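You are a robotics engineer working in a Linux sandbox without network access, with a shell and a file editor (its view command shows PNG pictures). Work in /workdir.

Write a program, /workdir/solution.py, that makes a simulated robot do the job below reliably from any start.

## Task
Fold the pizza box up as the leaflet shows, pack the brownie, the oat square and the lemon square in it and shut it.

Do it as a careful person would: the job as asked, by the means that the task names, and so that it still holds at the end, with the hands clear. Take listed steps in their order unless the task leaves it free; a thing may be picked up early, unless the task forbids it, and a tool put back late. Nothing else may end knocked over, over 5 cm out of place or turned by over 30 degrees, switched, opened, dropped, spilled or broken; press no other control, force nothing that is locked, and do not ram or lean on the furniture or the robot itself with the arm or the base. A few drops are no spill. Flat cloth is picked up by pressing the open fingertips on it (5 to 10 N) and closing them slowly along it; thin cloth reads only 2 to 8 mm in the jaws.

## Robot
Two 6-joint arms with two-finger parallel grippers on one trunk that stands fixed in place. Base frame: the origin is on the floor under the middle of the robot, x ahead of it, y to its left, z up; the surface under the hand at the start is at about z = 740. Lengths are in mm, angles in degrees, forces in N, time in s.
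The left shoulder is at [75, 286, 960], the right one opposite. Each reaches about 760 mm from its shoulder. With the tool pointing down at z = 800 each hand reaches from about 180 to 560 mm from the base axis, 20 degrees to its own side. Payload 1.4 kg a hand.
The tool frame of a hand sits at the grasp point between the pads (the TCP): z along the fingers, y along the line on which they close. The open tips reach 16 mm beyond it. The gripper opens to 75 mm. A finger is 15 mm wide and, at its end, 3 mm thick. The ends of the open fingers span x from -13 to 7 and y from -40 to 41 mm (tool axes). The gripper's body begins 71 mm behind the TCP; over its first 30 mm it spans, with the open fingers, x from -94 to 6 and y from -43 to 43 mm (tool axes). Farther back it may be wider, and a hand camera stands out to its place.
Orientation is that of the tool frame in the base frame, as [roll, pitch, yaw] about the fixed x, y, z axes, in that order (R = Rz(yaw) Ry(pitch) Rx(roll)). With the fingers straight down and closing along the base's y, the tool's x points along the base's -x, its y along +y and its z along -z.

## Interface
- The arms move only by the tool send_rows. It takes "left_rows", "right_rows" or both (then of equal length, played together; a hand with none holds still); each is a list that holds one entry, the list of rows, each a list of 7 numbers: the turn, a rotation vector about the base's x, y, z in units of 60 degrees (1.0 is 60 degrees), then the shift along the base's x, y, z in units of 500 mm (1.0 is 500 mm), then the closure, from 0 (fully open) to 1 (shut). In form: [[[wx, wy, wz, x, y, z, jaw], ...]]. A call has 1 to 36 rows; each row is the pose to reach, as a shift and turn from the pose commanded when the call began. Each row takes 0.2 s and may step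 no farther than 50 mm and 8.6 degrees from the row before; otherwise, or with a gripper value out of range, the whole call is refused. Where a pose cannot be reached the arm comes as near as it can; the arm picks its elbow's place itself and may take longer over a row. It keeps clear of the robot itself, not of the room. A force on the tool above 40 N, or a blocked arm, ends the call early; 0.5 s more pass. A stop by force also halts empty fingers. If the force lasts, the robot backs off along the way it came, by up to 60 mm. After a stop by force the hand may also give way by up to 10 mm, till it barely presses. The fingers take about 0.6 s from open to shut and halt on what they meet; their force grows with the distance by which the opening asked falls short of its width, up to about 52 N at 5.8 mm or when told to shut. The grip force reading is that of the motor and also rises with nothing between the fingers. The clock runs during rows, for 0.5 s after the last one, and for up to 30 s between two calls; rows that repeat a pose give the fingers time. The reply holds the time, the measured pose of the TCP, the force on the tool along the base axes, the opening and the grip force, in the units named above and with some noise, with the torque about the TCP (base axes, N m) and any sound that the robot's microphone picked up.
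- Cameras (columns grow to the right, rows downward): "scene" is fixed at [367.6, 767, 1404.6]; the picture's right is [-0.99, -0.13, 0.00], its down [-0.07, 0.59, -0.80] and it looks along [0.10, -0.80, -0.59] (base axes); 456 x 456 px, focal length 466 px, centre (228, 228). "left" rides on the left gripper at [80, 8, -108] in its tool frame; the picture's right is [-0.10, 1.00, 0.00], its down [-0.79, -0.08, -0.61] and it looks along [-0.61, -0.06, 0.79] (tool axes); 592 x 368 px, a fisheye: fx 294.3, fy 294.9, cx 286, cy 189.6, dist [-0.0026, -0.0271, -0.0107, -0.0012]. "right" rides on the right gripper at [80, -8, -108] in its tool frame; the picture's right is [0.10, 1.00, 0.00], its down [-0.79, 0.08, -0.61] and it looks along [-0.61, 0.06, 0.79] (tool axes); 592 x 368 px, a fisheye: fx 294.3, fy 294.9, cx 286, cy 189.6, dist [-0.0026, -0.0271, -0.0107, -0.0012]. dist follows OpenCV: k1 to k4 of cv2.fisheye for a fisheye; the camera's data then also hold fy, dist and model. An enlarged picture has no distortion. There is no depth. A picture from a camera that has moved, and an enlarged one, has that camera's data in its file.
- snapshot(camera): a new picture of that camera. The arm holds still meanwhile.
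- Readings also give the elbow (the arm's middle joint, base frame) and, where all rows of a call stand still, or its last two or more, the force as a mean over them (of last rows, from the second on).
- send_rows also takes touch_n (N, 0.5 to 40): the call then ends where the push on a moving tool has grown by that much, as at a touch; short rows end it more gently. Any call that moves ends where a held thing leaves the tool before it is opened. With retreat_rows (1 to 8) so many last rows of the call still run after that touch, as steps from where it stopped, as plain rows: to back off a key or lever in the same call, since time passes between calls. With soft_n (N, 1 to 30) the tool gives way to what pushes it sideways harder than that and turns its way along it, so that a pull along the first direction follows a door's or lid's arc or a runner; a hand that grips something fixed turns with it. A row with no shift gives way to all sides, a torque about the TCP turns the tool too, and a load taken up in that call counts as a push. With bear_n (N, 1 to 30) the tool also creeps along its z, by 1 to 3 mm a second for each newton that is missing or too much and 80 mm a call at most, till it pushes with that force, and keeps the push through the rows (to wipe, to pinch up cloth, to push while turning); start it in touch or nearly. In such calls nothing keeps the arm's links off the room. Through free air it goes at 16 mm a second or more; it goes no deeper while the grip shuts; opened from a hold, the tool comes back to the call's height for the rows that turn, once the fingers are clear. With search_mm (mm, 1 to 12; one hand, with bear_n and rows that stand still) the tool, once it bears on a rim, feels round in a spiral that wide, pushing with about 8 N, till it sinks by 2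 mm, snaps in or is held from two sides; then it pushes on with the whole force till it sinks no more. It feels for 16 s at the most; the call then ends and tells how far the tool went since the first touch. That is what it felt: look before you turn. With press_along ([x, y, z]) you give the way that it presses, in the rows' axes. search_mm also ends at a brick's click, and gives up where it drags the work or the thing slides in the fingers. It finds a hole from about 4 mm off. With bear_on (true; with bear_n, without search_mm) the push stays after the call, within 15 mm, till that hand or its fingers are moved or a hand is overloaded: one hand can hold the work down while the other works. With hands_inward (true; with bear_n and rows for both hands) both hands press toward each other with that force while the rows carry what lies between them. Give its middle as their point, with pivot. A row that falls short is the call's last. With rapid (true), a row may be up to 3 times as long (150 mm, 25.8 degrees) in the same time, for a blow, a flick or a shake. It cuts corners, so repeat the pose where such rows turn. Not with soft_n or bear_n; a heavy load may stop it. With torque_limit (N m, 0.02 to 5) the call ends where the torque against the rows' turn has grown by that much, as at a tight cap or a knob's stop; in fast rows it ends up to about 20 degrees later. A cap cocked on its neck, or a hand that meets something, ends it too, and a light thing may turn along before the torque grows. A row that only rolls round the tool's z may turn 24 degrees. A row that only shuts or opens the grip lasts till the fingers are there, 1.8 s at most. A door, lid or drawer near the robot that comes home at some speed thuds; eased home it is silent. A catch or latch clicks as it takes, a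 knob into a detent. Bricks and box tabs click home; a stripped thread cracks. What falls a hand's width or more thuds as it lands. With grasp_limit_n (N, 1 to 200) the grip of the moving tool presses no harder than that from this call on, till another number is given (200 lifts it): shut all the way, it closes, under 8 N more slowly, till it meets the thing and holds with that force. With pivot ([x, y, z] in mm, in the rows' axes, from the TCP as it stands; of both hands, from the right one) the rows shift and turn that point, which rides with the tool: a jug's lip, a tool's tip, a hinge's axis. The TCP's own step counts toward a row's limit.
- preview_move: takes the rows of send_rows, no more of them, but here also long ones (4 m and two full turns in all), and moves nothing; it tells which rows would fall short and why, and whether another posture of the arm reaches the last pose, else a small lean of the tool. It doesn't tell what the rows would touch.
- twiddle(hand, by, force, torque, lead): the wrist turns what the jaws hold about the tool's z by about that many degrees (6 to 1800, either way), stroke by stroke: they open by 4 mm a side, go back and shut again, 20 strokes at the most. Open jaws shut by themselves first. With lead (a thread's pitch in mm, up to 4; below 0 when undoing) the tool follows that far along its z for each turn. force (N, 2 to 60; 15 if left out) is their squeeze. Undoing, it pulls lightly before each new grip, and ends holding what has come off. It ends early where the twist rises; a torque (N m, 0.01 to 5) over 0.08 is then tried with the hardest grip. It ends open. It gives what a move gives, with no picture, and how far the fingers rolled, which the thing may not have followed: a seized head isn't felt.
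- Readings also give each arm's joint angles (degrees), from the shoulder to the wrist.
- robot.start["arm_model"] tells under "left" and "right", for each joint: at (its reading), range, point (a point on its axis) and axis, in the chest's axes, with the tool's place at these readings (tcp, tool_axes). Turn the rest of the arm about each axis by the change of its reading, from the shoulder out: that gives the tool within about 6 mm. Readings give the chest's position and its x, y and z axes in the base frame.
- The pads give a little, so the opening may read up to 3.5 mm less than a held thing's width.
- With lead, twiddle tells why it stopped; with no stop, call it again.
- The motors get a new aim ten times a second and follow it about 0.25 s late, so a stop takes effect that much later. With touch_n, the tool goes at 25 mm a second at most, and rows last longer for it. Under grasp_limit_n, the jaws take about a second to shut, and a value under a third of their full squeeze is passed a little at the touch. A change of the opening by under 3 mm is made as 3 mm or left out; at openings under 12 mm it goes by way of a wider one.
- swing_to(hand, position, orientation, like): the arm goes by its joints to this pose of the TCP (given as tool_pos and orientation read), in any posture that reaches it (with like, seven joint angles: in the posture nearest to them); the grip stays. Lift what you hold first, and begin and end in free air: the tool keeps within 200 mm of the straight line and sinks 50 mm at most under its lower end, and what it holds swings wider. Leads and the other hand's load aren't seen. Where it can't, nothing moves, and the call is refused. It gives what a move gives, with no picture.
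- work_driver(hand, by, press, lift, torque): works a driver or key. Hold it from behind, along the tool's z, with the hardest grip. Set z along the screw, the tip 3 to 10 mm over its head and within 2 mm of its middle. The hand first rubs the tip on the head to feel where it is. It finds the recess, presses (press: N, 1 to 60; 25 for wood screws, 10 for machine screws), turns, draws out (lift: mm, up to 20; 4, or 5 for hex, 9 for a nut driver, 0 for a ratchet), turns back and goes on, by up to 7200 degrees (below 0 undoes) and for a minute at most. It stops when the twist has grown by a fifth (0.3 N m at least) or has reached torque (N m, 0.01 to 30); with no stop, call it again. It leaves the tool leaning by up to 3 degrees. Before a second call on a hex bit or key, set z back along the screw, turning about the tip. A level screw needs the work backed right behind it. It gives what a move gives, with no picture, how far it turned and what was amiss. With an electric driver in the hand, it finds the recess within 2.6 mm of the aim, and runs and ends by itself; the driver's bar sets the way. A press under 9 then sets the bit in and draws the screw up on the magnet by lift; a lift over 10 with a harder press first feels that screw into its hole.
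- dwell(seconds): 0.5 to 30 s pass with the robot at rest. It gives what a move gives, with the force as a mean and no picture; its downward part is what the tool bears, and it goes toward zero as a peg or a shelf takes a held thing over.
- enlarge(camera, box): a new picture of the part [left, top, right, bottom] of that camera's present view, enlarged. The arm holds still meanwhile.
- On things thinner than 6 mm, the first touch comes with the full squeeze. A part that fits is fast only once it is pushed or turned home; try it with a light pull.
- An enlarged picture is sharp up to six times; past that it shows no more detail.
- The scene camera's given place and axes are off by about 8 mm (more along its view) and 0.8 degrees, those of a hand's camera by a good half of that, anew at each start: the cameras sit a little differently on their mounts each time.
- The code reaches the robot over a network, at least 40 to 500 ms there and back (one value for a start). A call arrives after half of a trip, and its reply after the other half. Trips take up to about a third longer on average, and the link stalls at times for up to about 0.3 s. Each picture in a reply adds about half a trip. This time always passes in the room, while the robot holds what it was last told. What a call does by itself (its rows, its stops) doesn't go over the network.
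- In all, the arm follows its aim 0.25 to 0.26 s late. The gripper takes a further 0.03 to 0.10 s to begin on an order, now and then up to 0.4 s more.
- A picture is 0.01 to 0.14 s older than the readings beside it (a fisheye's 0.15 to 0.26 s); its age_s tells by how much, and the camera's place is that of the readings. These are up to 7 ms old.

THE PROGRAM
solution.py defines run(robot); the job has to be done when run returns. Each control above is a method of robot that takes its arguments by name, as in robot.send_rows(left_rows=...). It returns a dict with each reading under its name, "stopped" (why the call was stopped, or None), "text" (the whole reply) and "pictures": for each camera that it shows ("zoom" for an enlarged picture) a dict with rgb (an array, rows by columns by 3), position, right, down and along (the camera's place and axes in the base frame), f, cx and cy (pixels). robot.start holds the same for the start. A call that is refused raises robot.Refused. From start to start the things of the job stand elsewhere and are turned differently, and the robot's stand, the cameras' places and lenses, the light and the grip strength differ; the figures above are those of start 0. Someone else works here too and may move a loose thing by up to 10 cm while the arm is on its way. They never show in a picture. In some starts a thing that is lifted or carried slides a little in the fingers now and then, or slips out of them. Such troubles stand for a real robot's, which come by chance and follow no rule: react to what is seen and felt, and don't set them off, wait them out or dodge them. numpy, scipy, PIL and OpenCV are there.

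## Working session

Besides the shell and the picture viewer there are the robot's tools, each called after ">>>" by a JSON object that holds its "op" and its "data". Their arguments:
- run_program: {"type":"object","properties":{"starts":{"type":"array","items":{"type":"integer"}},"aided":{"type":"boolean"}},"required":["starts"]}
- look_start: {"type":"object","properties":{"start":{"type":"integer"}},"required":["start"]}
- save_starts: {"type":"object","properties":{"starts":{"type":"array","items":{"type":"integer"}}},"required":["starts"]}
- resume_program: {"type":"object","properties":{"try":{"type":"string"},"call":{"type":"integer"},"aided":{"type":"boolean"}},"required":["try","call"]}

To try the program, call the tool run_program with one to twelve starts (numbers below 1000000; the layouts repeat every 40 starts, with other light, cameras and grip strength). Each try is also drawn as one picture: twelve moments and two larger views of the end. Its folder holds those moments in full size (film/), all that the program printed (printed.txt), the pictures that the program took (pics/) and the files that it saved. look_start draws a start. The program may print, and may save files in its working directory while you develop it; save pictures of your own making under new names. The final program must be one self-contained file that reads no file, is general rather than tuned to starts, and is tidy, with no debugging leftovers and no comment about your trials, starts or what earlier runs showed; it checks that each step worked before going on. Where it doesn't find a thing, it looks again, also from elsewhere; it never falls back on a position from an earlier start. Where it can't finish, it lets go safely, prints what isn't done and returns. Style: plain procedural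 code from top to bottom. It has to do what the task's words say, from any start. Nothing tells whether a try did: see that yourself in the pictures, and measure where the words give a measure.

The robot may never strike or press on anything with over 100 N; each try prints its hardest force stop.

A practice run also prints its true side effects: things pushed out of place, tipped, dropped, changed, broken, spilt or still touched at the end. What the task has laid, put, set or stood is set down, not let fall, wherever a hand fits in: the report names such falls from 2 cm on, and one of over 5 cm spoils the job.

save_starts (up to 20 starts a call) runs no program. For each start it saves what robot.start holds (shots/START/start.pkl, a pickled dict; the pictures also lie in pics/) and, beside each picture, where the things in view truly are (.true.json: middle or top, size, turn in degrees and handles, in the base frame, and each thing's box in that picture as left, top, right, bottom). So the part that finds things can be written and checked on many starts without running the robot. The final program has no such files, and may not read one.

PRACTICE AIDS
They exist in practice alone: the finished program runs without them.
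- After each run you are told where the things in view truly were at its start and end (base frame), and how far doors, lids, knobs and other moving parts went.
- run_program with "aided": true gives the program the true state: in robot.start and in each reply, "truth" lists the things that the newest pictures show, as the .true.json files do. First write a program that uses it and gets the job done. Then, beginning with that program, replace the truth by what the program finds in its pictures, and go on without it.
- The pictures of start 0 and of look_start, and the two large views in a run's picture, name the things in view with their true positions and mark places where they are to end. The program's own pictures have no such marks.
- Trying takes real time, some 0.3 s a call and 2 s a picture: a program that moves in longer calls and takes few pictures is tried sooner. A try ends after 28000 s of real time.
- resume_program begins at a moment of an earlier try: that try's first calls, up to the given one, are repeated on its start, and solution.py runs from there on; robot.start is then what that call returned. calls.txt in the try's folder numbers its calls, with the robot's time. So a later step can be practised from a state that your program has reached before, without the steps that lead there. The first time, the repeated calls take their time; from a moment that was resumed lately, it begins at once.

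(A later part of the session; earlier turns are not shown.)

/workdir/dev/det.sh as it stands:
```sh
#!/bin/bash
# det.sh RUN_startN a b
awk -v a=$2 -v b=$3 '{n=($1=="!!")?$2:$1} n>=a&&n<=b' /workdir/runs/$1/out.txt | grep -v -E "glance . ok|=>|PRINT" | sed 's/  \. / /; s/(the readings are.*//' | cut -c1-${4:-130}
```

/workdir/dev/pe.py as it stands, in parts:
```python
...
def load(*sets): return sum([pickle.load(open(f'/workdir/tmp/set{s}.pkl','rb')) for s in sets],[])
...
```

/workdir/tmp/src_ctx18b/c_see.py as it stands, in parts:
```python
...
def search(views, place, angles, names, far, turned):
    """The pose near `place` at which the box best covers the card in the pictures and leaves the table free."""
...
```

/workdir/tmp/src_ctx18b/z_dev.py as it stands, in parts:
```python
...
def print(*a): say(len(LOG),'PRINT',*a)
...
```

```bash
cd /workdir; grep -E "look|PRINT|planned|drag|=====|=>|!!|Unfin" runs/075_start104/out.txt | awk '/creasing/{f=1} f' | cut -c1-150 | tail -42; echo; grep -E "look|PRINT|planned|drag|=====|=>|!!|Unfin|cakes" runs/075_start109/out.txt | awk '/raising/{f=1} f' | cut -c1-150 | tail -50
```

```text
386 => plan_flap lid flap 51 True
386 planned right score 13 n1 cpu1 t1080 257,191,-115
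396 look r q0.78 d4,1,-0 lf2/0 | 246,185,-115 
396 => plan_flap lid flap 51 True
396 planned right score 14 n1 cpu1 t1100 253,189,-116
406 look r q0.81 d4,2,-0 lf2/0 | 239,189,-115 
406 => plan_flap lid flap 51 True
406 drag 245,194,-116 -> 257,185,-114
414 look l q0.76 d1,1,0  | 250,179,-114 
414 planned right score 13 n38 cpu11 t1147 253,183,-114
425 look r q0.82 d3,1,-0 lf2/0 | 251,180,-114 
425 => plan_flap lid flap 51 True
425 planned right score 13 n1 cpu1 t1171 257,184,-115
435 look r q0.80 d4,2,0 lf4/0 | 246,182,-115 
435 => plan_flap lid flap 51 True
435 planned right score 14 n1 cpu1 t1191 252,187,-116
445 look r q0.80 d4,2,-0 lf2/0 | 248,181,-115 
445 => plan_flap lid flap 51 True
445 planned right score 14 n1 cpu1 t1212 255,186,-116
455 look r q0.81 d3,2,-1 lf4/0 | 247,182,-115 
455 => plan_flap lid flap 51 True
455 planned right score 14 n1 cpu1 t1232 253,186,-116
465 look r q0.79 d3,1,0 lf4/0 | 245,183,-116 
465 => plan_flap lid flap 51 True
465 planned right score 14 n1 cpu1 t1253 251,187,-117
475 look r q0.83 d5,1,-0 lf4/0 | 244,184,-116 
475 => plan_flap lid flap 51 True
475 planned right score 14 n1 cpu1 t1273 251,188,-117
485 look r q0.79 d4,1,-0 lf2/0 | 243,184,-116 
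485 => plan_flap lid flap 51 True
485 planned right score 15 n1 cpu1 t1293 249,188,-117
495 look r q0.80 d5,0,0 lf2/0 | 241,185,-117 
495 => plan_flap lid flap 51 True
495 planned right score 16 n1 cpu1 t1313 249,188,-118
505 look r q0.81 d3,2,0 lf2/0 | 240,185,-117 
505 => plan_flap lid flap 51 True
505 drag 245,190,-118 -> 257,185,-114
513 look l q0.76 d0,0,1  | 253,180,-114 
513 planned right score 13 n38 cpu10 t1359 256,183,-114
524 look r q0.84 d3,2,-0 lf2/0 | 240,188,-114 
    raise Unfinished('the %s does not stay folded' % name)
<run_path>.Unfinished: the lid flap does not stay folded

404 ===== raising the back wall and the lid cpu175
404 => plan_raise
404 drag 244,138,-91 -> 365,123,-90
411 look l q0.78 d-0,-1,1  | 363,126,-91 
411 planned right score 18 n4 cpu3 t1094 365,124,-90
428 look BAD l q0.78 d-0,-0,0 bw31/35 l8/0 | 353,124,-92 bw35 llw53 rbe85
428 ===== packing the cakes cpu180
437 cakes 4 380,-166,771,78 358,-253,771,72 335,-339,771,78 | true 335,-342,771,80 357,-255,771,70 379,-168,771,79
439 look BAD r q0.70 d-2,-1,0 bw30/35 l8/0 | 353,124,-92 
439 => plan_cake
439 planned right score 28 n1 cpu1 t1155 354,122,-92
441 cakes 1 380,-166,771,78 | true 335,-342,771,80 357,-255,771,70 379,-168,771,79
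451 => plan_cake
451 planned right score 25 n1 cpu1 t1179 354,122,-92
453 cakes 1 359,-253,771,72 | true 335,-342,771,80 357,-255,771,70 329,122,762,88
464 => plan_cake
464 planned right score 27 n1 cpu1 t1202 354,122,-92
466 cakes 1 338,-340,771,84 329,-376,771,72 | true 335,-342,771,80 381,157,762,88 323,121,762,0
481 cakes 2 329,122,762,0 386,156,762,0 385,84,762,0 | true 382,83,762,88 383,157,762,89 325,122,762,0
483 look BAD r q0.83 d-1,0,0 bw29/34 l8/-0 | 355,124,-92 
483 ===== shutting the lid cpu192
483 => plan_wings
483 drag 356,123,-92 -> 365,123,-90
491 look l q0.68 d-1,-0,0 l8/-1 | 360,124,-91 
491 drag 361,122,-91 -> 365,108,-90
498 look l q0.69 d-1,-0,-0 l8/-1 llw58/53 | 365,113,-90 
498 drag 366,111,-90 -> 365,63,-102
505 look l q0.66 d-2,0,0 l8/-1 | 366,68,-102 
505 planned both score -48 n240 cpu60 t1323 366,67,-102
508 PRINT Setback: the box has moved
511 look BAD l q0.73 d-1,1,0 bw28/34 l8/-1 lf105/103 llw54/53 rlw57/56 | 366,68,-102 
511 => plan_wings
511 drag 368,68,-102 -> 365,123,-90
518 look l q0.68 d-1,-0,0 l8/-1 | 362,121,-90 
518 drag 363,119,-90 -> 365,138,-90
525 look l q0.67 d-1,-1,0 l8/-1 | 363,140,-90 
525 drag 364,138,-90 -> 365,63,-102
532 look l q0.66 d-2,1,0 bw28/33 l8/-1 | 366,70,-102 
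    p=old(ideal,pl,*a);say(len(LOG),'planned',p[0] if isinstance(p[0],str) else 'both',f'score {sc[-1]:.0f} n{len(sc)} cpu{time.process_time()-t:.0f} 
    raise Unfinished('the arms do not reach the box')
<run_path>.Unfinished: the arms do not reach the box
```

```bash
cd /workdir && grep -E "look|PRINT|planned|drag|=====|=>|!!|Unfin|cakes" runs/075_start138/out.txt | awk '/raising/{f=1} f' | cut -c1-170 | head -75
```

```text
403 ===== raising the back wall and the lid cpu136
403 => plan_raise
403 drag 234,203,-90 -> 391,180,-102
410 look l q0.76 d-2,2,-1 wt84/90 iw96/89 rbe86/80 | 387,182,-101 
410 planned right score 21 n38 cpu3 t1271 385,179,-102
427 look l q0.71 d-3,3,0 bw23/26 l32/29 | 388,184,-102 bw26 rbe86
427 ===== packing the cakes cpu141
436 cakes 4 492,-94,771,60 455,-176,771,72 | true 457,-174,771,70 494,-92,771,60 531,-10,771,69
439 look l q0.70 d-2,2,-0 bw24/26 l31/29 | 388,184,-102 
439 => plan_cake
439 planned left score 26 n1 cpu1 t1346 386,181,-102
441 cakes 1 491,-88,771,60 | true 457,-174,771,70 494,-92,771,60 531,-10,771,69
452 => plan_cake
452 planned right score 22 n1 cpu1 t1378 386,181,-102
455 cakes 1 452,-172,771,78 | true 464,-144,771,69 353,179,762,79 531,-10,771,69
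470 cakes 2 352,179,762,78 424,224,781,78 | true 428,234,793,79 354,180,762,79 531,-10,771,69
478 cakes 4 | true 428,234,793,79 354,180,762,79 531,-10,771,69
481 look BAD l q0.71 d-2,2,-0 bw20/25 l33/28 | 388,186,-101 
485 cakes 2 353,178,762,78 427,235,781,84 | true 428,234,793,79 354,180,762,79 531,-10,771,69
494 cakes 4 351,170,771,78 | true 428,234,793,79 354,180,762,79 531,-10,771,69
496 look r q0.75 d0,1,-1 bw26/25 l26/28 | 388,186,-101 
500 cakes 2 353,177,762,78 333,134,762,78 426,230,781,78 | true 428,234,793,79 354,180,762,79 531,-10,771,69
502 look r q0.72 d0,0,-1 bw25/25 l27/28 | 388,186,-101 
502 ===== shutting the lid cpu167
502 => plan_wings
502 drag 387,181,-102 -> 426,150,-90
510 look l q0.69 d-3,2,-0  | 421,160,-90 l27
510 planned both score 12 n3 cpu4 t1527 418,157,-90
537 look l q0.79 d-4,4,1 bw18/19 l29/28 lf105/103 llw61/58 rlw58/57 | 383,174,-93 bw19 l28
537 => plan_wings
537 drag 379,172,-92 -> 426,150,-90
544 look l q0.72 d-1,3,-0  | 430,157,-90 
544 planned both score 22 n3 cpu3 t1624 428,155,-90
572 look r q0.80 d0,1,-0 bw19/19 l30/29 lf105/104 llw58/58 rlw59/57 | 388,171,-92 l29
572 => plan_wings
572 drag 387,167,-92 -> 426,150,-90
580 look l q0.75 d-3,3,-1  | 425,157,-89 
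580 planned both score 16 n3 cpu3 t1717 422,155,-90
608 look BAD r q0.27 d46,8,-1 bw6/21 l12/32 lf106/104 llw62/58 rlw58/60 | 370,144,-81 l32 lf104
610 look BAD r q0.44 d34,6,1 bw66/21 l20/32 lf105/104 llw59/58 rlw58/60 | 370,144,-81 
613 look BAD l q0.70 d-5,5,-1 bw18/21 l35/32 lf105/104 llw61/58 rlw58/60 | 370,144,-81 
615 look l q0.80 d-3,3,0 bw19/21 l35/32 lf104/104 llw61/58 rlw58/60 | 370,144,-81 
615 => plan_wings
615 drag 366,142,-81 -> 426,150,-90
622 look l q0.66 d-2,2,0  | 429,157,-90 
622 planned both score 21 n3 cpu3 t1861 427,154,-90
627 PRINT Setback: the box has moved
631 look r q0.71 d-0,1,-0 bw24/22 l30/32 lf104/104 llw59/58 rlw62/60 | 429,157,-90 
631 => plan_wings
631 planned both score 22 n1 cpu1 t1888 428,153,-90
659 look BAD r q0.26 d84,-11,-2 bw36/21 l69/32 lf104/104 llw60/59 rlw58/60 | 382,175,-98 l32 lf104
661 look r q0.79 d2,-1,-0 bw23/21 l30/32 lf105/104 llw58/59 rlw62/60 | 382,175,-98 
664 look BAD l q0.67 d-5,5,-0 bw23/21 l29/32 lf100/104 llw62/59 rlw60/60 | 382,175,-98 
664 => plan_wings
664 drag 376,175,-98 -> 426,150,-90
671 look l q0.73 d-1,3,-0  | 429,153,-90 
671 planned both score 21 n3 cpu3 t2026 427,151,-90
698 look l q0.69 d-3,4,-0 bw23/20 l29/32 lf104/104 llw61/59 rlw58/60 | 392,156,-85 l32
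698 => plan_wings
698 drag 388,155,-85 -> 426,150,-90
705 look l q0.69 d-2,3,-0  | 430,157,-90 
705 planned both score 21 n3 cpu4 t2121 427,155,-90
733 look BAD r q0.60 d18,-0,0 bw12/21 l29/32 lf105/104 llw59/60 rlw58/60 | 382,176,-95 l32
733 => plan_wings
733 drag 400,171,-95 -> 426,135,-90
736 PRINT Setback: the box has moved
739 look BAD l q0.43 d-1,2,-1 bw12/21 | 382,176,-95 
741 look BAD l q0.39 d-6,2,-1 bw12/21 | 382,176,-95 
744 look BAD r q0.44 d-7,3,-0 bw12/21 | 382,176,-95 
746 look r q0.54 d-0,1,-0 bw12/21 | 382,176,-95 
746 drag 381,172,-95 -> 426,150,-90
754 look BAD l q0.47 d-2,4,-2 bw12/21 | 426,156,-89 
756 look l q0.63 d-0,3,-1 bw12/21 | 426,156,-89 
756 planned both score 19 n6 cpu12 t2263 425,154,-90
761 PRINT Setback: the box has moved
```

```bash
cd /workdir && bash dev/det.sh 075_start109 411 428 150; echo; bash dev/det.sh 075_start138 410 427 150; echo; for s in 126 108 106 139 123 132 129 134 116; do awk '/raising/{f=1} /packing/{f=0} f' runs/075_start$s/out.txt | grep -E "look|planned" | tail -2 | cut -c1-110; done; n=$(grep "planned" runs/075_start116/out.txt | grep -n "" | tail -1); awk '/raising/{f=1} /packing/{f=0} f' runs/075_start116/out.txt | cut -c1-150
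```

```text
411 look l q0.78 d-0,-1,1  | 363,126,-91 
411 planned right score 18 n4 cpu3 t1094 365,124,-90
414  l -14,-78,32 e-2,-2,-2 F3,0,-4 w8.6 | 357,126,-90 
415  l -14,-91,31 e-1,-3,-2 F2,2,-6 w8.6 | 347,127,-90 t20 iw97 wt83
418  r 45,223,78 e-1,-0,0 F-1,0,-0 w0.0 | 346,128,-90 t20 
419  l -14,-78,32 e-2,-3,-2 F-0,-0,-3 w8.8 | 356,128,-89 l12
420  r 45,188,121 e3,-2,-11 F-1,-1,2 w0.0 | 356,127,-90 
421  r 45,139,149 e1,-2,-7 F-1,-1,1 w0.0 | 356,127,-90 rbe88
422  r 45,86,159 e-1,-6,-6 F-0,-1,-1 w0.0 | 356,127,-90 l10 rbe89
423  r 45,34,150 e3,15,2 F-2,-4,-2 w0.0 | 353,124,-92 l15
424  r 103,223,78 e5,1,-9 F0,-0,1 w0.0 | 353,124,-92 l0
425  l -14,-78,102 e1,1,1 F-2,-0,4 w29.6 | 353,124,-92 
428 look BAD l q0.78 d-0,-0,0 bw31/35 l8/0 | 353,124,-92 bw35 llw53 rbe85
428 ===== packing the cakes cpu180

410 look l q0.76 d-2,2,-1 wt84/90 iw96/89 rbe86/80 | 387,182,-101 
410 planned right score 21 n38 cpu3 t1271 385,179,-102
413  l -14,-78,32 e0,-6,-3 F2,0,-1 w8.8 | 379,184,-101 
414  l -14,-91,31 e0,-5,-1 F-0,0,-0 w8.8 | 370,185,-101 t20 iw91 wt90
417  r 45,223,78 e-1,-1,2 F-1,0,-1 w0.0 | 370,185,-101 t20 
418  l -14,-78,32 e-2,2,-4 F2,0,-7 w8.8 | 389,185,-101 t2 l16
419  r 45,188,121 e6,2,-16 F-2,-1,2 w0.0 | 386,184,-102 t2 l32
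420  r 45,139,149 e1,-1,-11 F-1,-1,2 w0.0 | 386,184,-102 t2 l58 rbe82
421  r 45,86,159 e-2,-5,-3 F-1,-1,-1 w0.0 | 386,184,-102 t1 l60 rbe86
422  r 45,34,150 e1,-8,-6 F-1,-1,-2 w0.0 | 386,184,-102 t1 l63 rbe88
423  r 103,223,78 e1,-2,-11 F1,-0,1 w0.0 | 386,184,-101 l29
424  l -14,-78,102 e-1,-2,-2 F0,0,0 w29.8 | 388,184,-102 wt88
427 look l q0.71 d-3,3,0 bw23/26 l32/29 | 388,184,-102 bw26 rbe86
427 ===== packing the cakes cpu141

418 planned right score 18 n3 cpu3 t1228 366,151,-90
435 look l q0.80 d-1,2,-0 bw36/36 l12/10 | 368,152,-90 bw36
411 planned right score 20 n3 cpu3 t1252 367,151,-90
427 look l q0.80 d-1,0,-1 bw37/37 l12/11 | 372,153,-90 bw37
376 planned right score 21 n10 cpu3 t1038 391,132,-90
393 look l q0.78 d-1,-1,-1 wt84/79 bw36/35 l8/9 | 395,136,-91 bw35
447 planned right score 28 n3 cpu3 t1330 364,152,-90
463 look l q0.78 d-2,0,0 bw36/35 l8/9 | 364,152,-91 bw35
366 planned right score 18 n8 cpu4 t996 348,196,-90
383 look l q0.81 d2,-1,0 bw36/37 l12/10 | 354,200,-91 bw37
483 planned right score 20 n8 cpu3 t1314 385,119,-89
500 look l q0.76 d-0,-1,0 bw34/36 l8/4 | 375,118,-91 bw36 llw44
456 planned right score 30 n16 cpu4 t1153 372,149,-102
473 look l q0.72 d-1,2,-0 bw37/35 l8/9 | 373,157,-101 
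417 planned right score 30 n3 cpu2 t1181 365,147,-90
433 look l q0.72 d-1,2,-1 bw37/36 l8/9 | 367,144,-91 bw36 rbe88
371 planned right score 25 n3 cpu3 t1022 364,150,-90
388 look l q0.74 d0,1,0 iw96/91 bw37/35 l8/10 | 364,151,-91 bw35 rbe85
364 ===== raising the back wall and the lid cpu141
364 => plan_raise
364 drag 242,183,-89 -> 365,150,-90
366 glance l ok before 2,1,0 after 2,0,0
367   . l 77,0,29 e0,-1,1 F1,-1,-7 w2.2 | 239,183,-89 
368   . l 112,121,29 e-2,-3,1 F-0,1,-2 w2.2 | 362,151,-90 t1 
369   . l 112,121,84 e-1,2,-0 F-0,0,3 w30.0 | 363,151,-90 
371 look l q0.72 d-1,0,0 wt84/90 iw96/89 | 363,151,-90 
371 planned right score 25 n3 cpu3 t1022 364,150,-90
373 glance l ok before -1,0,0 after 0,1,0
374   . l -14,-78,32 e-1,-1,-1 F-0,-0,0 w8.9 | 359,151,-90 iw91
375   . l -14,-91,31 e-0,-2,-2 F2,1,-4 w8.9 | 350,152,-89 t20 
378   . r 45,223,78 e-2,-2,1 F-1,0,-1 w0.0 | 349,152,-89 t20 
379   . l -14,-78,32 e-2,-1,-2 F-1,-0,-3 w8.9 | 361,152,-89 bw27 l12
380   . r 45,188,121 e3,0,-12 F-1,-1,3 w0.0 | 360,151,-90 t1 
381   . r 45,139,149 e1,-3,-9 F-1,-1,2 w0.0 | 360,151,-90 t1 rbe88
382   . r 45,86,159 e-1,-6,-5 F-1,-1,-0 w0.0 | 360,152,-90 t1 l9 rbe89
383   . r 45,34,150 e0,-3,-6 F-0,-2,-2 w0.0 | 359,151,-90 t1 l30
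384   . r 103,223,78 e2,-1,-11 F1,-0,1 w0.0 | 359,151,-90 l10
385   . l -14,-78,102 e-1,1,1 F-1,-0,2 w29.7 | 364,151,-91 wt88
388 look l q0.74 d0,1,0 iw96/91 bw37/35 l8/10 | 364,151,-91 bw35 rbe85
```

```bash
cd /workdir && bash dev/det.sh 075_start138 548 572 150 | cut -c1-150; grep -E "rbe" runs/075_start138/out.txt | head -12 | cut -c1-130; echo; awk '/shutting/{f=1} f' runs/075_start116/out.txt | cut -c1-150 | tail -32
```

```text
550  l -101,195,108 e1,-1,-0 F1,2,-2 w35.8 r 101,195,108 e1,-1,-0 F0,-0,-1 w36.0 | 430,157,-90 
551  l -87,195,108 e-13,1,1 F1,4,-3 w35.8 r 87,195,108 e21,2,-10 F1,-3,3 w36.0 | 430,157,-90 
552  l -82,193,110 e-7,-2,-5 F-0,-3,2 w35.8 r 82,193,110 e11,-0,-7 F0,-1,1 w36.0 | 430,157,-90 
553  l -78,192,111 e-4,-1,-3 F2,-1,1 w35.8 r 78,192,111 e3,-1,-4 F-1,-1,0 w36.0 | 431,157,-90 llw67 rlw69
554  l -76,191,112 e-2,-6,-6 F3,-2,2 w36.0 r 76,191,112 e1,-0,-2 F-2,-2,3 w36.2 | 430,156,-89 bw21 llw73 rlw72
555  l -74,191,112 e-1,-6,-5 F4,-2,2 w36.0 r 74,191,112 e2,-2,-3 F-3,-2,3 w36.2 | 432,156,-89 llw84 rlw77
556  l -72,191,112 e-0,-6,-5 F5,-2,2 w36.0 r 72,191,112 e-0,-1,-2 F-5,-1,2 w36.2 | 432,156,-89 bw23 llw93 l26 rlw88
557  l -72,191,112 e-1,-4,-4 F6,-2,2 w36.0 r 72,191,112 e-0,-1,-2 F-5,-1,2 w36.2 | 433,157,-89 
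558  l -72,177,123 e-0,-3,-5 F5,-1,2 w36.0 r 72,177,123 e-1,-2,-3 F-8,1,-1 w36.2 | 428,156,-89 l33 rlw90
559  l -72,155,135 e0,-3,-4 F5,-2,2 w36.0 r 72,155,135 e-1,-3,-3 F-8,1,-1 w36.2 | 428,157,-89 bw28 llw94 l38
560  l -72,134,140 e-1,-4,-6 F5,-2,1 w36.0 r 72,134,140 e-2,-3,-5 F-9,2,-2 w36.2 | 426,156,-89 bw26 l52
561  l -72,111,144 e-1,-7,-9 F5,-2,0 w36.0 r 72,111,144 e-1,-5,-8 F-9,2,-2 w36.2 | 425,155,-88 bw28 llw97 l61
562  l -72,87,145 e0,-8,-9 F6,-0,-1 w40.4 r 72,87,145 e-1,-5,-8 F-8,1,-3 w42.6 | 425,155,-88 bw36 llw94 l64
563  l -72,63,142 e1,-8,-12 F7,1,-3 w62.8 r 72,63,142 e1,-6,-9 F-7,0,-3 w60.4 | 419,156,-89 bw42 l65
564  l -72,38,136 e2,-12,-11 F5,-0,-0 w66.0 r 72,38,136 e1,-4,-8 F-6,-2,-1 w64.8 | 416,155,-89 bw51
565  l -72,12,127 e1,-8,-5 F4,-1,1 w66.0 r 72,12,127 e1,-1,-4 F-6,-2,-0 w64.8 | 407,156,-89 rlw92
566  l -72,-10,113 e-1,5,6 F6,-1,-3 w66.0 r 72,-10,113 e-1,8,9 F-5,-3,0 w64.8 | 399,159,-90 lbe93 rbe93
567  l -72,-23,95 e8,-15,-2 F4,0,-1 w59.2 r 72,-23,95 e-8,-0,11 F-2,-1,-1 w57.6 | 388,169,-90 lbe90 llw101 rbe91 rlw90
568  l -72,-30,75 e15,-18,-2 F-1,-1,1 w32.8 r 72,-30,75 e-10,-13,1 F1,-0,1 w30.8 | 388,171,-92 bw19 llw58 rbe86 rlw57
569  l -126,-43,118 e-0,-0,-1 F-2,-1,2 w32.8 r 132,-41,110 e1,1,-1 F2,-1,1 w30.8 | 388,171,-92 
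572 look r q0.80 d0,1,-0 bw19/19 l30/29 lf105/104 llw58/58 rlw59/57 | 388,171,-92 l29
572 drag 387,167,-92 -> 426,150,-90
126   . l 55,0,22 e0,2,-5 F-4,2,-16 w23.6 | 450,234,-88 rbe-8 rfe-8 rs139
127   . l 34,0,47 e-0,-1,0 F-0,-0,1 w74.6 | 450,235,-88 rbe0 rfe0 rs77
129 look l q0.82 d-2,1,-1 rs77/77 rfe2/0 rbe-0/0 | 450,235,-88 
134   . l 41,-2,89 e-9,2,-10 F-0,-1,5 w54.4 | 450,255,-91 rbe-1 rfe-1
138 look l q0.86 d-1,1,0 rs78/78 rfe-0/-1 rbe-2/-1 | 450,255,-91 
143   . l 40,0,11 e11,3,1 F-2,3,-20 w19.2 | 452,263,-92 rbe-17 rfe-16 rs144
144   . l 20,0,47 e0,-1,0 F-0,-0,-0 w75.0 | 452,265,-92 rbe-5 rfe-5 rs85
146 look l q0.87 d-2,0,-0 rs85/85 rfe-3/-5 rbe-5/-5 | 452,265,-92 
154 look l q0.85 d-2,0,-1 rs85/85 rfe-3/-5 rbe-5/-5 | 456,293,-94 
233   . l 60,70,23 e4,-4,-2 F-0,-1,1 w34.8 | 419,195,-87 rbe131
234   . l 71,51,23 e-0,7,0 F-0,-2,2 w13.6 | 419,196,-87 rbe163 rs86
235   . l 79,51,68 e1,-1,-2 F-1,-1,3 w67.6 | 420,197,-86 rbe86

459 glance l ok before 0,2,-1 after 0,2,-1
461 glance r ok before 0,2,-1 after 0,2,-1
462   . l -102,194,116 e2,-3,-3 F0,1,-0 w35.9 r 102,194,117 e3,-2,-3 F-1,2,-1 w35.6 | 363,151,-90 
463   . l -88,194,116 e-6,-3,-6 F0,2,-2 w35.9 r 88,194,117 e8,-0,-5 F0,-1,1 w35.6 | 363,151,-90 
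464   . l -82,192,119 e-4,-0,-3 F1,-0,0 w35.9 r 82,192,119 e6,-2,-4 F-1,-0,0 w35.6 | 363,151,-90 llw59
465   . l -78,191,120 e0,-1,-2 F2,-1,1 w35.9 r 78,191,120 e-0,-3,-3 F-2,0,-0 w35.9 | 364,151,-90 llw73 rlw73
466   . l -76,190,121 e-1,-4,-5 F3,-1,1 w35.9 r 76,190,121 e0,0,-2 F-2,-1,2 w35.9 | 363,150,-90 
467   . l -74,190,121 e1,-3,-3 F4,-2,2 w36.2 r 74,190,121 e3,-3,-3 F-4,-1,3 w35.9 | 365,149,-90 bw37 llw74 rlw82
468   . l -72,190,121 e1,-1,-2 F5,-1,2 w36.2 r 72,190,121 e2,-3,-3 F-4,-1,3 w35.9 | 365,149,-90 llw83 rlw91
469   . l -72,190,121 e1,-1,-2 F6,-1,2 w36.2 r 72,190,121 e1,-2,-3 F-5,-1,2 w35.9 | 365,149,-90 
470   . l -72,174,133 e0,1,1 F6,-0,2 w36.2 r 72,174,133 e-2,0,1 F-9,1,-1 w35.9 | 366,149,-90 bw42 llw85 l12 rlw96
471   . l -72,150,146 e0,-1,1 F5,-2,2 w36.2 r 72,150,146 e-2,-1,0 F-9,2,-1 w35.9 | 366,149,-90 bw50 lbe87 l15 rbe87
472   . l -72,127,153 e0,-0,1 F5,-2,1 w35.9 r 72,127,153 e-1,-1,-0 F-8,1,-2 w35.9 | 366,149,-90 bw54 l21
473   . l -72,102,156 e0,-1,-0 F5,-2,-2 w36.2 r 72,102,156 e-2,-2,-1 F-6,-0,-1 w35.9 | 366,149,-90 bw60 llw88 l27
474   . l -72,75,157 e0,-2,1 F4,-2,-1 w35.9 r 72,75,157 e-1,-3,-1 F-6,-0,-2 w35.9 | 365,149,-90 bw71 lbe88 l25 rbe88
475   . l -72,49,152 e1,-3,-3 F8,2,-3 w57.5 r 72,49,152 e-1,-4,-4 F-6,-0,-2 w57.8 | 366,149,-89 llw90
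476   . l -72,23,144 e1,-4,-3 F6,-0,-1 w65.9 r 72,23,144 e0,-4,-4 F-3,-3,1 w65.9 | 366,150,-89 lbe90
477   . l -72,1,130 e2,-4,-1 F7,1,-3 w65.9 r 72,1,130 e3,-4,-5 F-3,-3,2 w65.9 | 361,149,-88 l36
478   . l -72,-12,114 e4,-10,-4 F7,0,-3 w65.9 r 72,-12,114 e4,-8,-8 F-4,-1,1 w65.9 | 362,149,-88 l49
479   . l -72,-23,95 e4,-10,-4 F5,-0,-1 w59.4 r 72,-23,95 e4,-9,-8 F-4,-1,2 w57.8 | 361,149,-88 l60
480   . l -72,-30,75 e3,-10,-4 F4,0,-0 w32.9 r 72,-30,75 e2,-8,-6 F-3,-0,1 w30.5 | 362,150,-88 t1 llw88 l72 rlw101
481   . l -72,-30,75 e3,-10,-5 F4,0,-1 w32.9 r 72,-30,75 e2,-8,-6 F-3,-0,1 w30.5 | 361,150,-88 t1 
!! 482 stopped in row 6 (right hand): the held thing left the tool; the commanded pose is now the measured one
483   . l -126,-43,118 e-1,1,2 F-1,-0,0 w32.7 r 132,-41,110 e0,2,1 F1,-0,0 w29.7 | 361,152,-87 rlw87
488 look r q0.87 d-0,1,-0 bw90/90 l71/71 lf105/103 lbe80/90 llw89/88 rbe79/90 rlw89/87 | 361,152,-87 bw90
491 glance l ok before -0,1,-0 after -0,1,-0
492   . l -14,-24,87 e3,-2,-3 F0,-0,-4 w0.0 | 361,152,-87 
493   . l -14,-28,68 e2,-2,-9 F-0,-0,-5 w0.0 | 361,152,-87 l86
494   . l -14,-30,51 e3,2,-4 F0,-1,-13 w0.0 | 361,152,-87 l92
495   . l -14,-30,111 e2,-0,-0 F-0,1,2 w0.0 | 361,152,-87 
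498 look l q0.71 d1,-1,-0 bw91/90 l88/92 lf105/103 lbe78/90 llw89/88 rbe78/90 rlw89/88 | 361,152,-87 
499 end t1296 cpu174 361,152,-87 
```

```bash
cd /workdir && ls runs/075_start138/pics | tr '\n' ' ' | cut -c1-1500; python3 - <<'E'
import pickle,cv2,numpy as np
L=pickle.load(open('runs/075_start138/log.pkl','rb'))
ims=[]
for c in (410,427,433,435,436,455,470,572):
    r=L[c-1][1]
    if r.get('pictures'):
        p=list(r['pictures'].values())[0];im=cv2.imdecode(p['rgb'],1)[...,::-1].copy();cv2.putText(im,str(c),(5,20),0,.7,(255,255,255),2);ims.append(im)
print(len(ims))
ims=ims[:6]
cv2.imwrite('tmp/v.png',np.vstack([np.hstack(ims[i:i+2]) for i in range(0,len(ims)-1,2)]))
T=[(i+1,{t['name'].replace('pizza box ',''):t.get('now') for t in x[1].get('truth',[]) if 'now' in t}) for i,x in enumerate(L)]
for i,t in T:
    if i in (235,240,300,340,403,410,414,418,419,420,421,422,423,427) and t: print(i,{''.join(w[0] for w in k.split()):round(v,1) for k,v in t.items()})
E
```

```text
000_left.json 000_left.png 000_right.json 000_right.png 000_scene.json 000_scene.png 006_left.json 006_left.png 009_left.json 009_left.png 012_left.json 012_left.png 015_left.json 015_left.png 018_left.json 018_left.png 020_left.json 020_left.png 023_left.json 023_left.png 026_left.json 026_left.png 028_left.json 028_left.png 032_left.json 032_left.png 036_right.json 036_right.png 039_right.json 039_right.png 041_right.json 041_right.png 044_right.json 044_right.png 047_right.json 047_right.png 049_right.json 049_right.png 052_right.json 052_right.png 054_right.json 054_right.png 057_right.json 057_right.png 059_right.json 059_right.png 062_right.json 062_right.png 066_left.json 066_left.png 086_left.json 086_left.png 089_left.json 089_left.png 095_left.json 095_left.png 098_left.json 098_left.png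 104_left.json 104_left.png 106_left.json 106_left.png 114_left.json 114_left.png 116_left.json 116_left.png 126_left.json 126_left.png 128_left.json 128_left.png 146_left.json 146_left.png 149_left.json 149_left.png 154_left.json 154_left.png 157_left.json 157_left.png 163_left.json 163_left.png 165_left.json 165_left.png 173_left.json 173_left.png 175_left.json 175_left.png 182_left.json 182_left.png 184_left.json 184_left.png 191_left.json 191_left.png 193_left.json 193_left.png 199_left.json 199_left.png 202_right.json 202_right.png 206_left.json 206_left.png 216_right.json 216_right.png 219_left.json 219_left.png 225_left.json 225_left.png 227_left.json 227_left.png 230_right.js
6
235 {'fw': -0.0, 'wt': 0.3, 'iw': -0.0, 'lfe': 88.9, 'rfe': 85.9, 'rbe': 86.0, 'rs': 85.8, 'bw': -0.1, 'lbe': 89.4, 'ls': 86.4, 'rlw': 0.1}
240 {'lfe': 88.9, 'ls': 86.4, 'iw': -0.0}
300 {'rlw': 56.6, 'rbe': 85.7, 'rs': 89.6, 'bw': -0.5, 'l': 0.3, 'lbe': 89.2, 'lf': 0.2, 'rfe': 89.6, 'llw': 0.2, 'wt': 90.8}
340 {'llw': 57.0, 'lbe': 89.1, 'l': 0.2, 'ls': 89.4, 'bw': -0.4, 'lf': 0.2, 'rbe': 85.7}
403 {'llw': 56.8, 'l': 0.3, 'lf': 103.5, 'rlw': 56.2, 'lbe': 88.8, 'bw': -0.6, 'rbe': 80.3, 'ls': 89.3, 'rs': 89.4}
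410 {'ls': 89.2, 'lbe': 88.8, 'wt': 90.5, 'lfe': 89.6, 'iw': 88.7, 'rbe': 80.3, 'fw': 89.4, 'bw': 0.0, 'rs': 89.4, 'rfe': 89.6, 'llw': 56.8}
414 {'wt': 89.6, 'iw': 91.0, 'fw': 89.5, 'lfe': 89.6, 'rfe': 89.6, 'ls': 89.3, 'rs': 89.4, 'lbe': 88.7, 'rbe': 80.3, 'bw': -1.5}
418 {'wt': 90.0, 'iw': 90.6, 'fw': 90.5, 'lfe': 90.0, 'rlw': 56.2, 'rfe': 90.0, 'l': 15.8, 'lf': 103.4, 'ls': 89.3, 'rs': 89.2, 'rbe': 80.6}
419 {'wt': 90.1, 'iw': 90.6, 'fw': 90.5, 'lfe': 90.0, 'rlw': 56.2, 'rfe': 90.0, 'l': 31.8, 'lf': 103.4, 'ls': 89.3, 'rs': 89.1, 'rbe': 81.3}
420 {'wt': 90.0, 'iw': 90.6, 'fw': 90.5, 'lfe': 90.0, 'rlw': 56.2, 'rfe': 90.0, 'l': 57.6, 'lf': 103.4, 'ls': 89.3, 'rbe': 82.2, 'rs': 89.1}
421 {'wt': 89.9, 'iw': 90.8, 'fw': 90.3, 'lfe': 89.8, 'rlw': 56.2, 'rfe': 89.8, 'lf': 103.3, 'l': 60.1, 'ls': 89.3, 'rs': 89.2, 'rbe': 86.0}
422 {'wt': 89.7, 'iw': 90.9, 'fw': 89.9, 'lfe': 89.6, 'rlw': 56.2, 'rfe': 89.6, 'lf': 103.3, 'l': 63.0, 'ls': 89.3, 'rs': 89.2, 'rbe': 87.7}
423 {'wt': 89.7, 'iw': 90.9, 'fw': 89.7, 'lfe': 89.6, 'rfe': 89.6, 'rlw': 56.2, 'ls': 89.3, 'rs': 89.2, 'l': 29.1, 'lf': 103.3}
427 {'lf': 103.3, 'l': 28.7, 'rlw': 56.2, 'llw': 56.7, 'rbe': 85.9, 'lbe': 88.7, 'bw': 25.5, 'rs': 89.2, 'ls': 89.3, 'wt': 88.0, 'iw': 91.1}
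```

View /workdir/tmp/v.png

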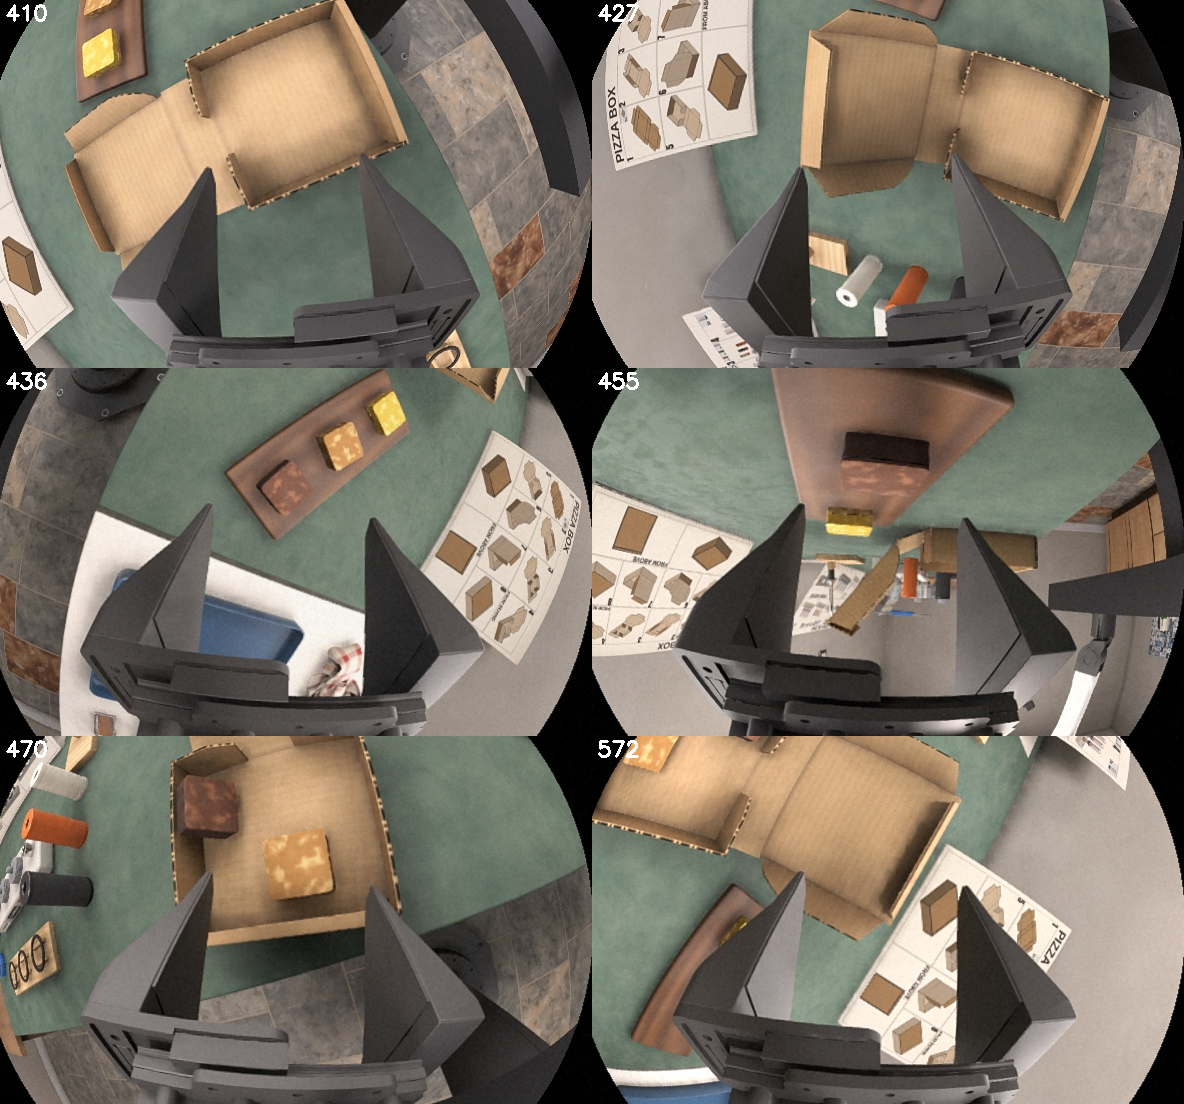

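```bash
cd /workdir && cat > tmp/t102.py <<'E'
import re,glob,pickle
for d in sorted(glob.glob('runs/07[45]_start*')):
    A={};mode=0;pre=None;seq=[];post=None;sw=[]
    for l in open(d+'/out.txt'):
        if '=====' in l: mode=5 if 'raising' in l else 6 if 'packing' in l else 7 if 'shutting' in l else 0
        if '|' in l and 'cakes' not in l:
            for k,v in re.findall(r'\b([a-z]+)(-?\d+)\b',l.split('|')[-1]): A[k]=int(v)
        if mode==5 and 'planned' in l and pre is None: pre=(A.get('lbe'),A.get('rbe'),A.get('llw'),A.get('rlw'))
        if mode==5 and re.search(r'\. [lr] -?45,(188|139|86|34),',l): seq.append(A.get('l'))
        if mode==5 and ' look' in l and seq: post=(A.get('bw'),A.get('l'),A.get('lbe'),A.get('rbe'))
        if mode==7 and re.search(r'l -72,(9\d|10\d|11\d),1',l): sw.append((A.get('bw'),A.get('l')))
    print(d[5:],'ears/wings',pre,'l',seq,'after',post,'swing',sw[:4])
E
python3 tmp/t102.py; sed -n '1,200p' runs/075_start138/out.txt >/dev/null; bash dev/det.sh 075_start138 340 403 130 | grep -E "rbe|planned|=>|PRINT|!!" | cut -c1-130 | head -20; bash dev/det.sh 075_start104 386 406 130
```

```text
074_start60 ears/wings (89, 87, 56, 56) l [11, 11, 11, 28] after (35, 9, 89, 87) swing [(53, 21), (36, 57)]
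074_start62 ears/wings (83, 86, 59, 56) l [13, 13, 10, 30] after (35, 10, 83, 86) swing [(55, 28)]
074_start65 ears/wings (88, 87, 58, 56) l [11, 11, 11, 29] after (35, 9, 88, 87) swing [(60, 26)]
074_start70 ears/wings (84, 84, 55, 56) l [11, 11, 9, 28] after (35, 9, 84, 84) swing [(61, 23)]
074_start73 ears/wings (84, 85, 58, 58) l [11, 11, 10, 30] after (36, 10, 84, 85) swing [(59, 25)]
074_start79 ears/wings (88, 85, 56, 57) l [11, 11, 9, 30] after (36, 10, 88, 85) swing [(59, 26)]
074_start80 ears/wings (84, 84, 56, 48) l [] after None swing []
074_start83 ears/wings (88, 87, 52, 57) l [11, 11, 9, 30] after (37, 10, 88, 87) swing [(56, 29)]
074_start88 ears/wings (87, 83, 55, 59) l [13, 13, 10, 29] after (36, 10, 87, 84) swing [(59, 24)]
074_start93 ears/wings (87, 82, 54, 56) l [29, 26, 23, 29] after (35, 10, 87, 84) swing [(58, 28)]
074_start97 ears/wings (84, 88, 60, 60) l [12, 12, 10, 30] after (35, 10, 84, 88) swing [(59, 25)]
074_start99 ears/wings (84, 85, 58, 55) l [12, 12, 10, 29] after (35, 9, 84, 85) swing [(59, 24)]
075_start104 ears/wings None l [] after None swing []
075_start106 ears/wings (84, 84, 58, 56) l [11, 11, 11, 29] after (35, 10, 84, 84) swing [(60, 24)]
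075_start108 ears/wings (85, 88, 54, 57) l [11, 11, 9, 31] after (37, 11, 85, 88) swing [(58, 28)]
075_start109 ears/wings (89, 84, 60, 57) l [12, 12, 10, 15] after (35, 0, 89, 85) swing []
075_start116 ears/wings (84, 84, 56, 56) l [12, 12, 9, 30] after (35, 10, 84, 85) swing [(60, 27)]
075_start123 ears/wings (84, 83, 61, 56) l [12, 12, 9, 31] after (37, 11, 84, 85) swing [(57, 27)]
075_start126 ears/wings (86, 87, 57, 56) l [11, 11, 9, 30] after (36, 10, 86, 87) swing [(59, 27)]
075_start129 ears/wings (85, 90, 62, 56) l [11, 11, 9, 30] after (35, 10, 85, 90) swing [(58, 25)]
075_start132 ears/wings (88, 87, 53, 52) l [12, 12, 9, 19] after (36, 4, 88, 87) swing [(63, 15), (68, 15)]
075_start134 ears/wings (85, 88, 60, 56) l [11, 11, 9, 28] after (36, 9, 85, 88) swing [(58, 26)]
075_start138 ears/wings (90, 80, 57, 57) l [32, 58, 60, 63] after (26, 29, 90, 86) swing [(32, 59), (28, 61), (28, 63), (29, 66)]
075_start139 ears/wings (84, 85, 58, 58) l [12, 12, 10, 28] after (35, 9, 84, 85) swing [(60, 25)]
341 planned left score 18 n1 cpu1 t1046 250,199,-92
356  l 82,92,83 e-2,-1,1 F-1,0,3 w30.0 | 246,206,-90 bw-0 rbe80
358 look l q0.66 d-0,1,-0 wt84/91 iw96/88 rbe87/80 | 246,206,-90 
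358 planned left score 18 n2 cpu4 t1100 245,202,-90
380 look l q0.78 d3,4,-0 wt84/91 iw96/88 lf65/66 rbe87/80 | 234,203,-89 t1 
387 look l q0.62 d-1,0,-0 wt84/90 iw96/89 rbe87/80 | 249,205,-90 
387 planned left score 18 n2 cpu3 t1189 247,200,-90
394 look l q0.80 d-1,3,0 wt84/90 iw96/89 lf78/78 rbe87/80 | 243,205,-90 
394 planned left score 18 n1 cpu1 t1212 242,203,-90
403 look l q0.84 d0,2,0 wt84/90 iw96/89 lf104/104 rbe87/80 | 234,206,-90 
386 look BAD r q0.80 d7,2,-1 lf4/0 | 247,186,-114 
386 planned right score 13 n1 cpu1 t1080 257,191,-115
389  r 25,300,2 e-1,1,1 F-1,0,-13 w50.8 | 247,186,-114 
390  r 25,279,3 e-1,5,1 F-1,-1,-12 w38.3 | 250,184,-114 
391  r 25,278,3 e-2,6,2 F-1,-2,-12 w35.4 | 250,184,-114 
392  r 25,277,3 e2,-5,-6 F1,-2,-6 w0.0 | 249,184,-115 
393  r 25,277,3 e3,9,2 F0,-1,-8 w50.2 | 248,184,-115 
394  r 25,255,62 e4,-1,-8 F1,-0,5 w74.5 | 246,185,-115 
396 look r q0.78 d4,1,-0 lf2/0 | 246,185,-115 
396 planned right score 14 n1 cpu1 t1100 253,189,-116
399  r 14,300,2 e1,-2,1 F-1,0,-13 w50.5 | 246,185,-115 
400  r 14,279,3 e-1,2,1 F-1,-1,-11 w37.7 | 248,184,-115 
401  r 14,278,3 e-0,4,1 F-0,-1,-11 w37.7 | 248,184,-115 
402  r 14,277,3 e1,-5,-4 F1,-1,-7 w9.0 | 248,184,-115 
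403  r 14,277,3 e3,7,2 F-0,-1,-9 w50.8 | 247,185,-115 
404  r 14,255,62 e3,1,-9 F1,0,3 w75.1 | 239,189,-115 
406 look r q0.81 d4,2,-0 lf2/0 | 239,189,-115 
406 drag 245,194,-116 -> 257,185,-114
```

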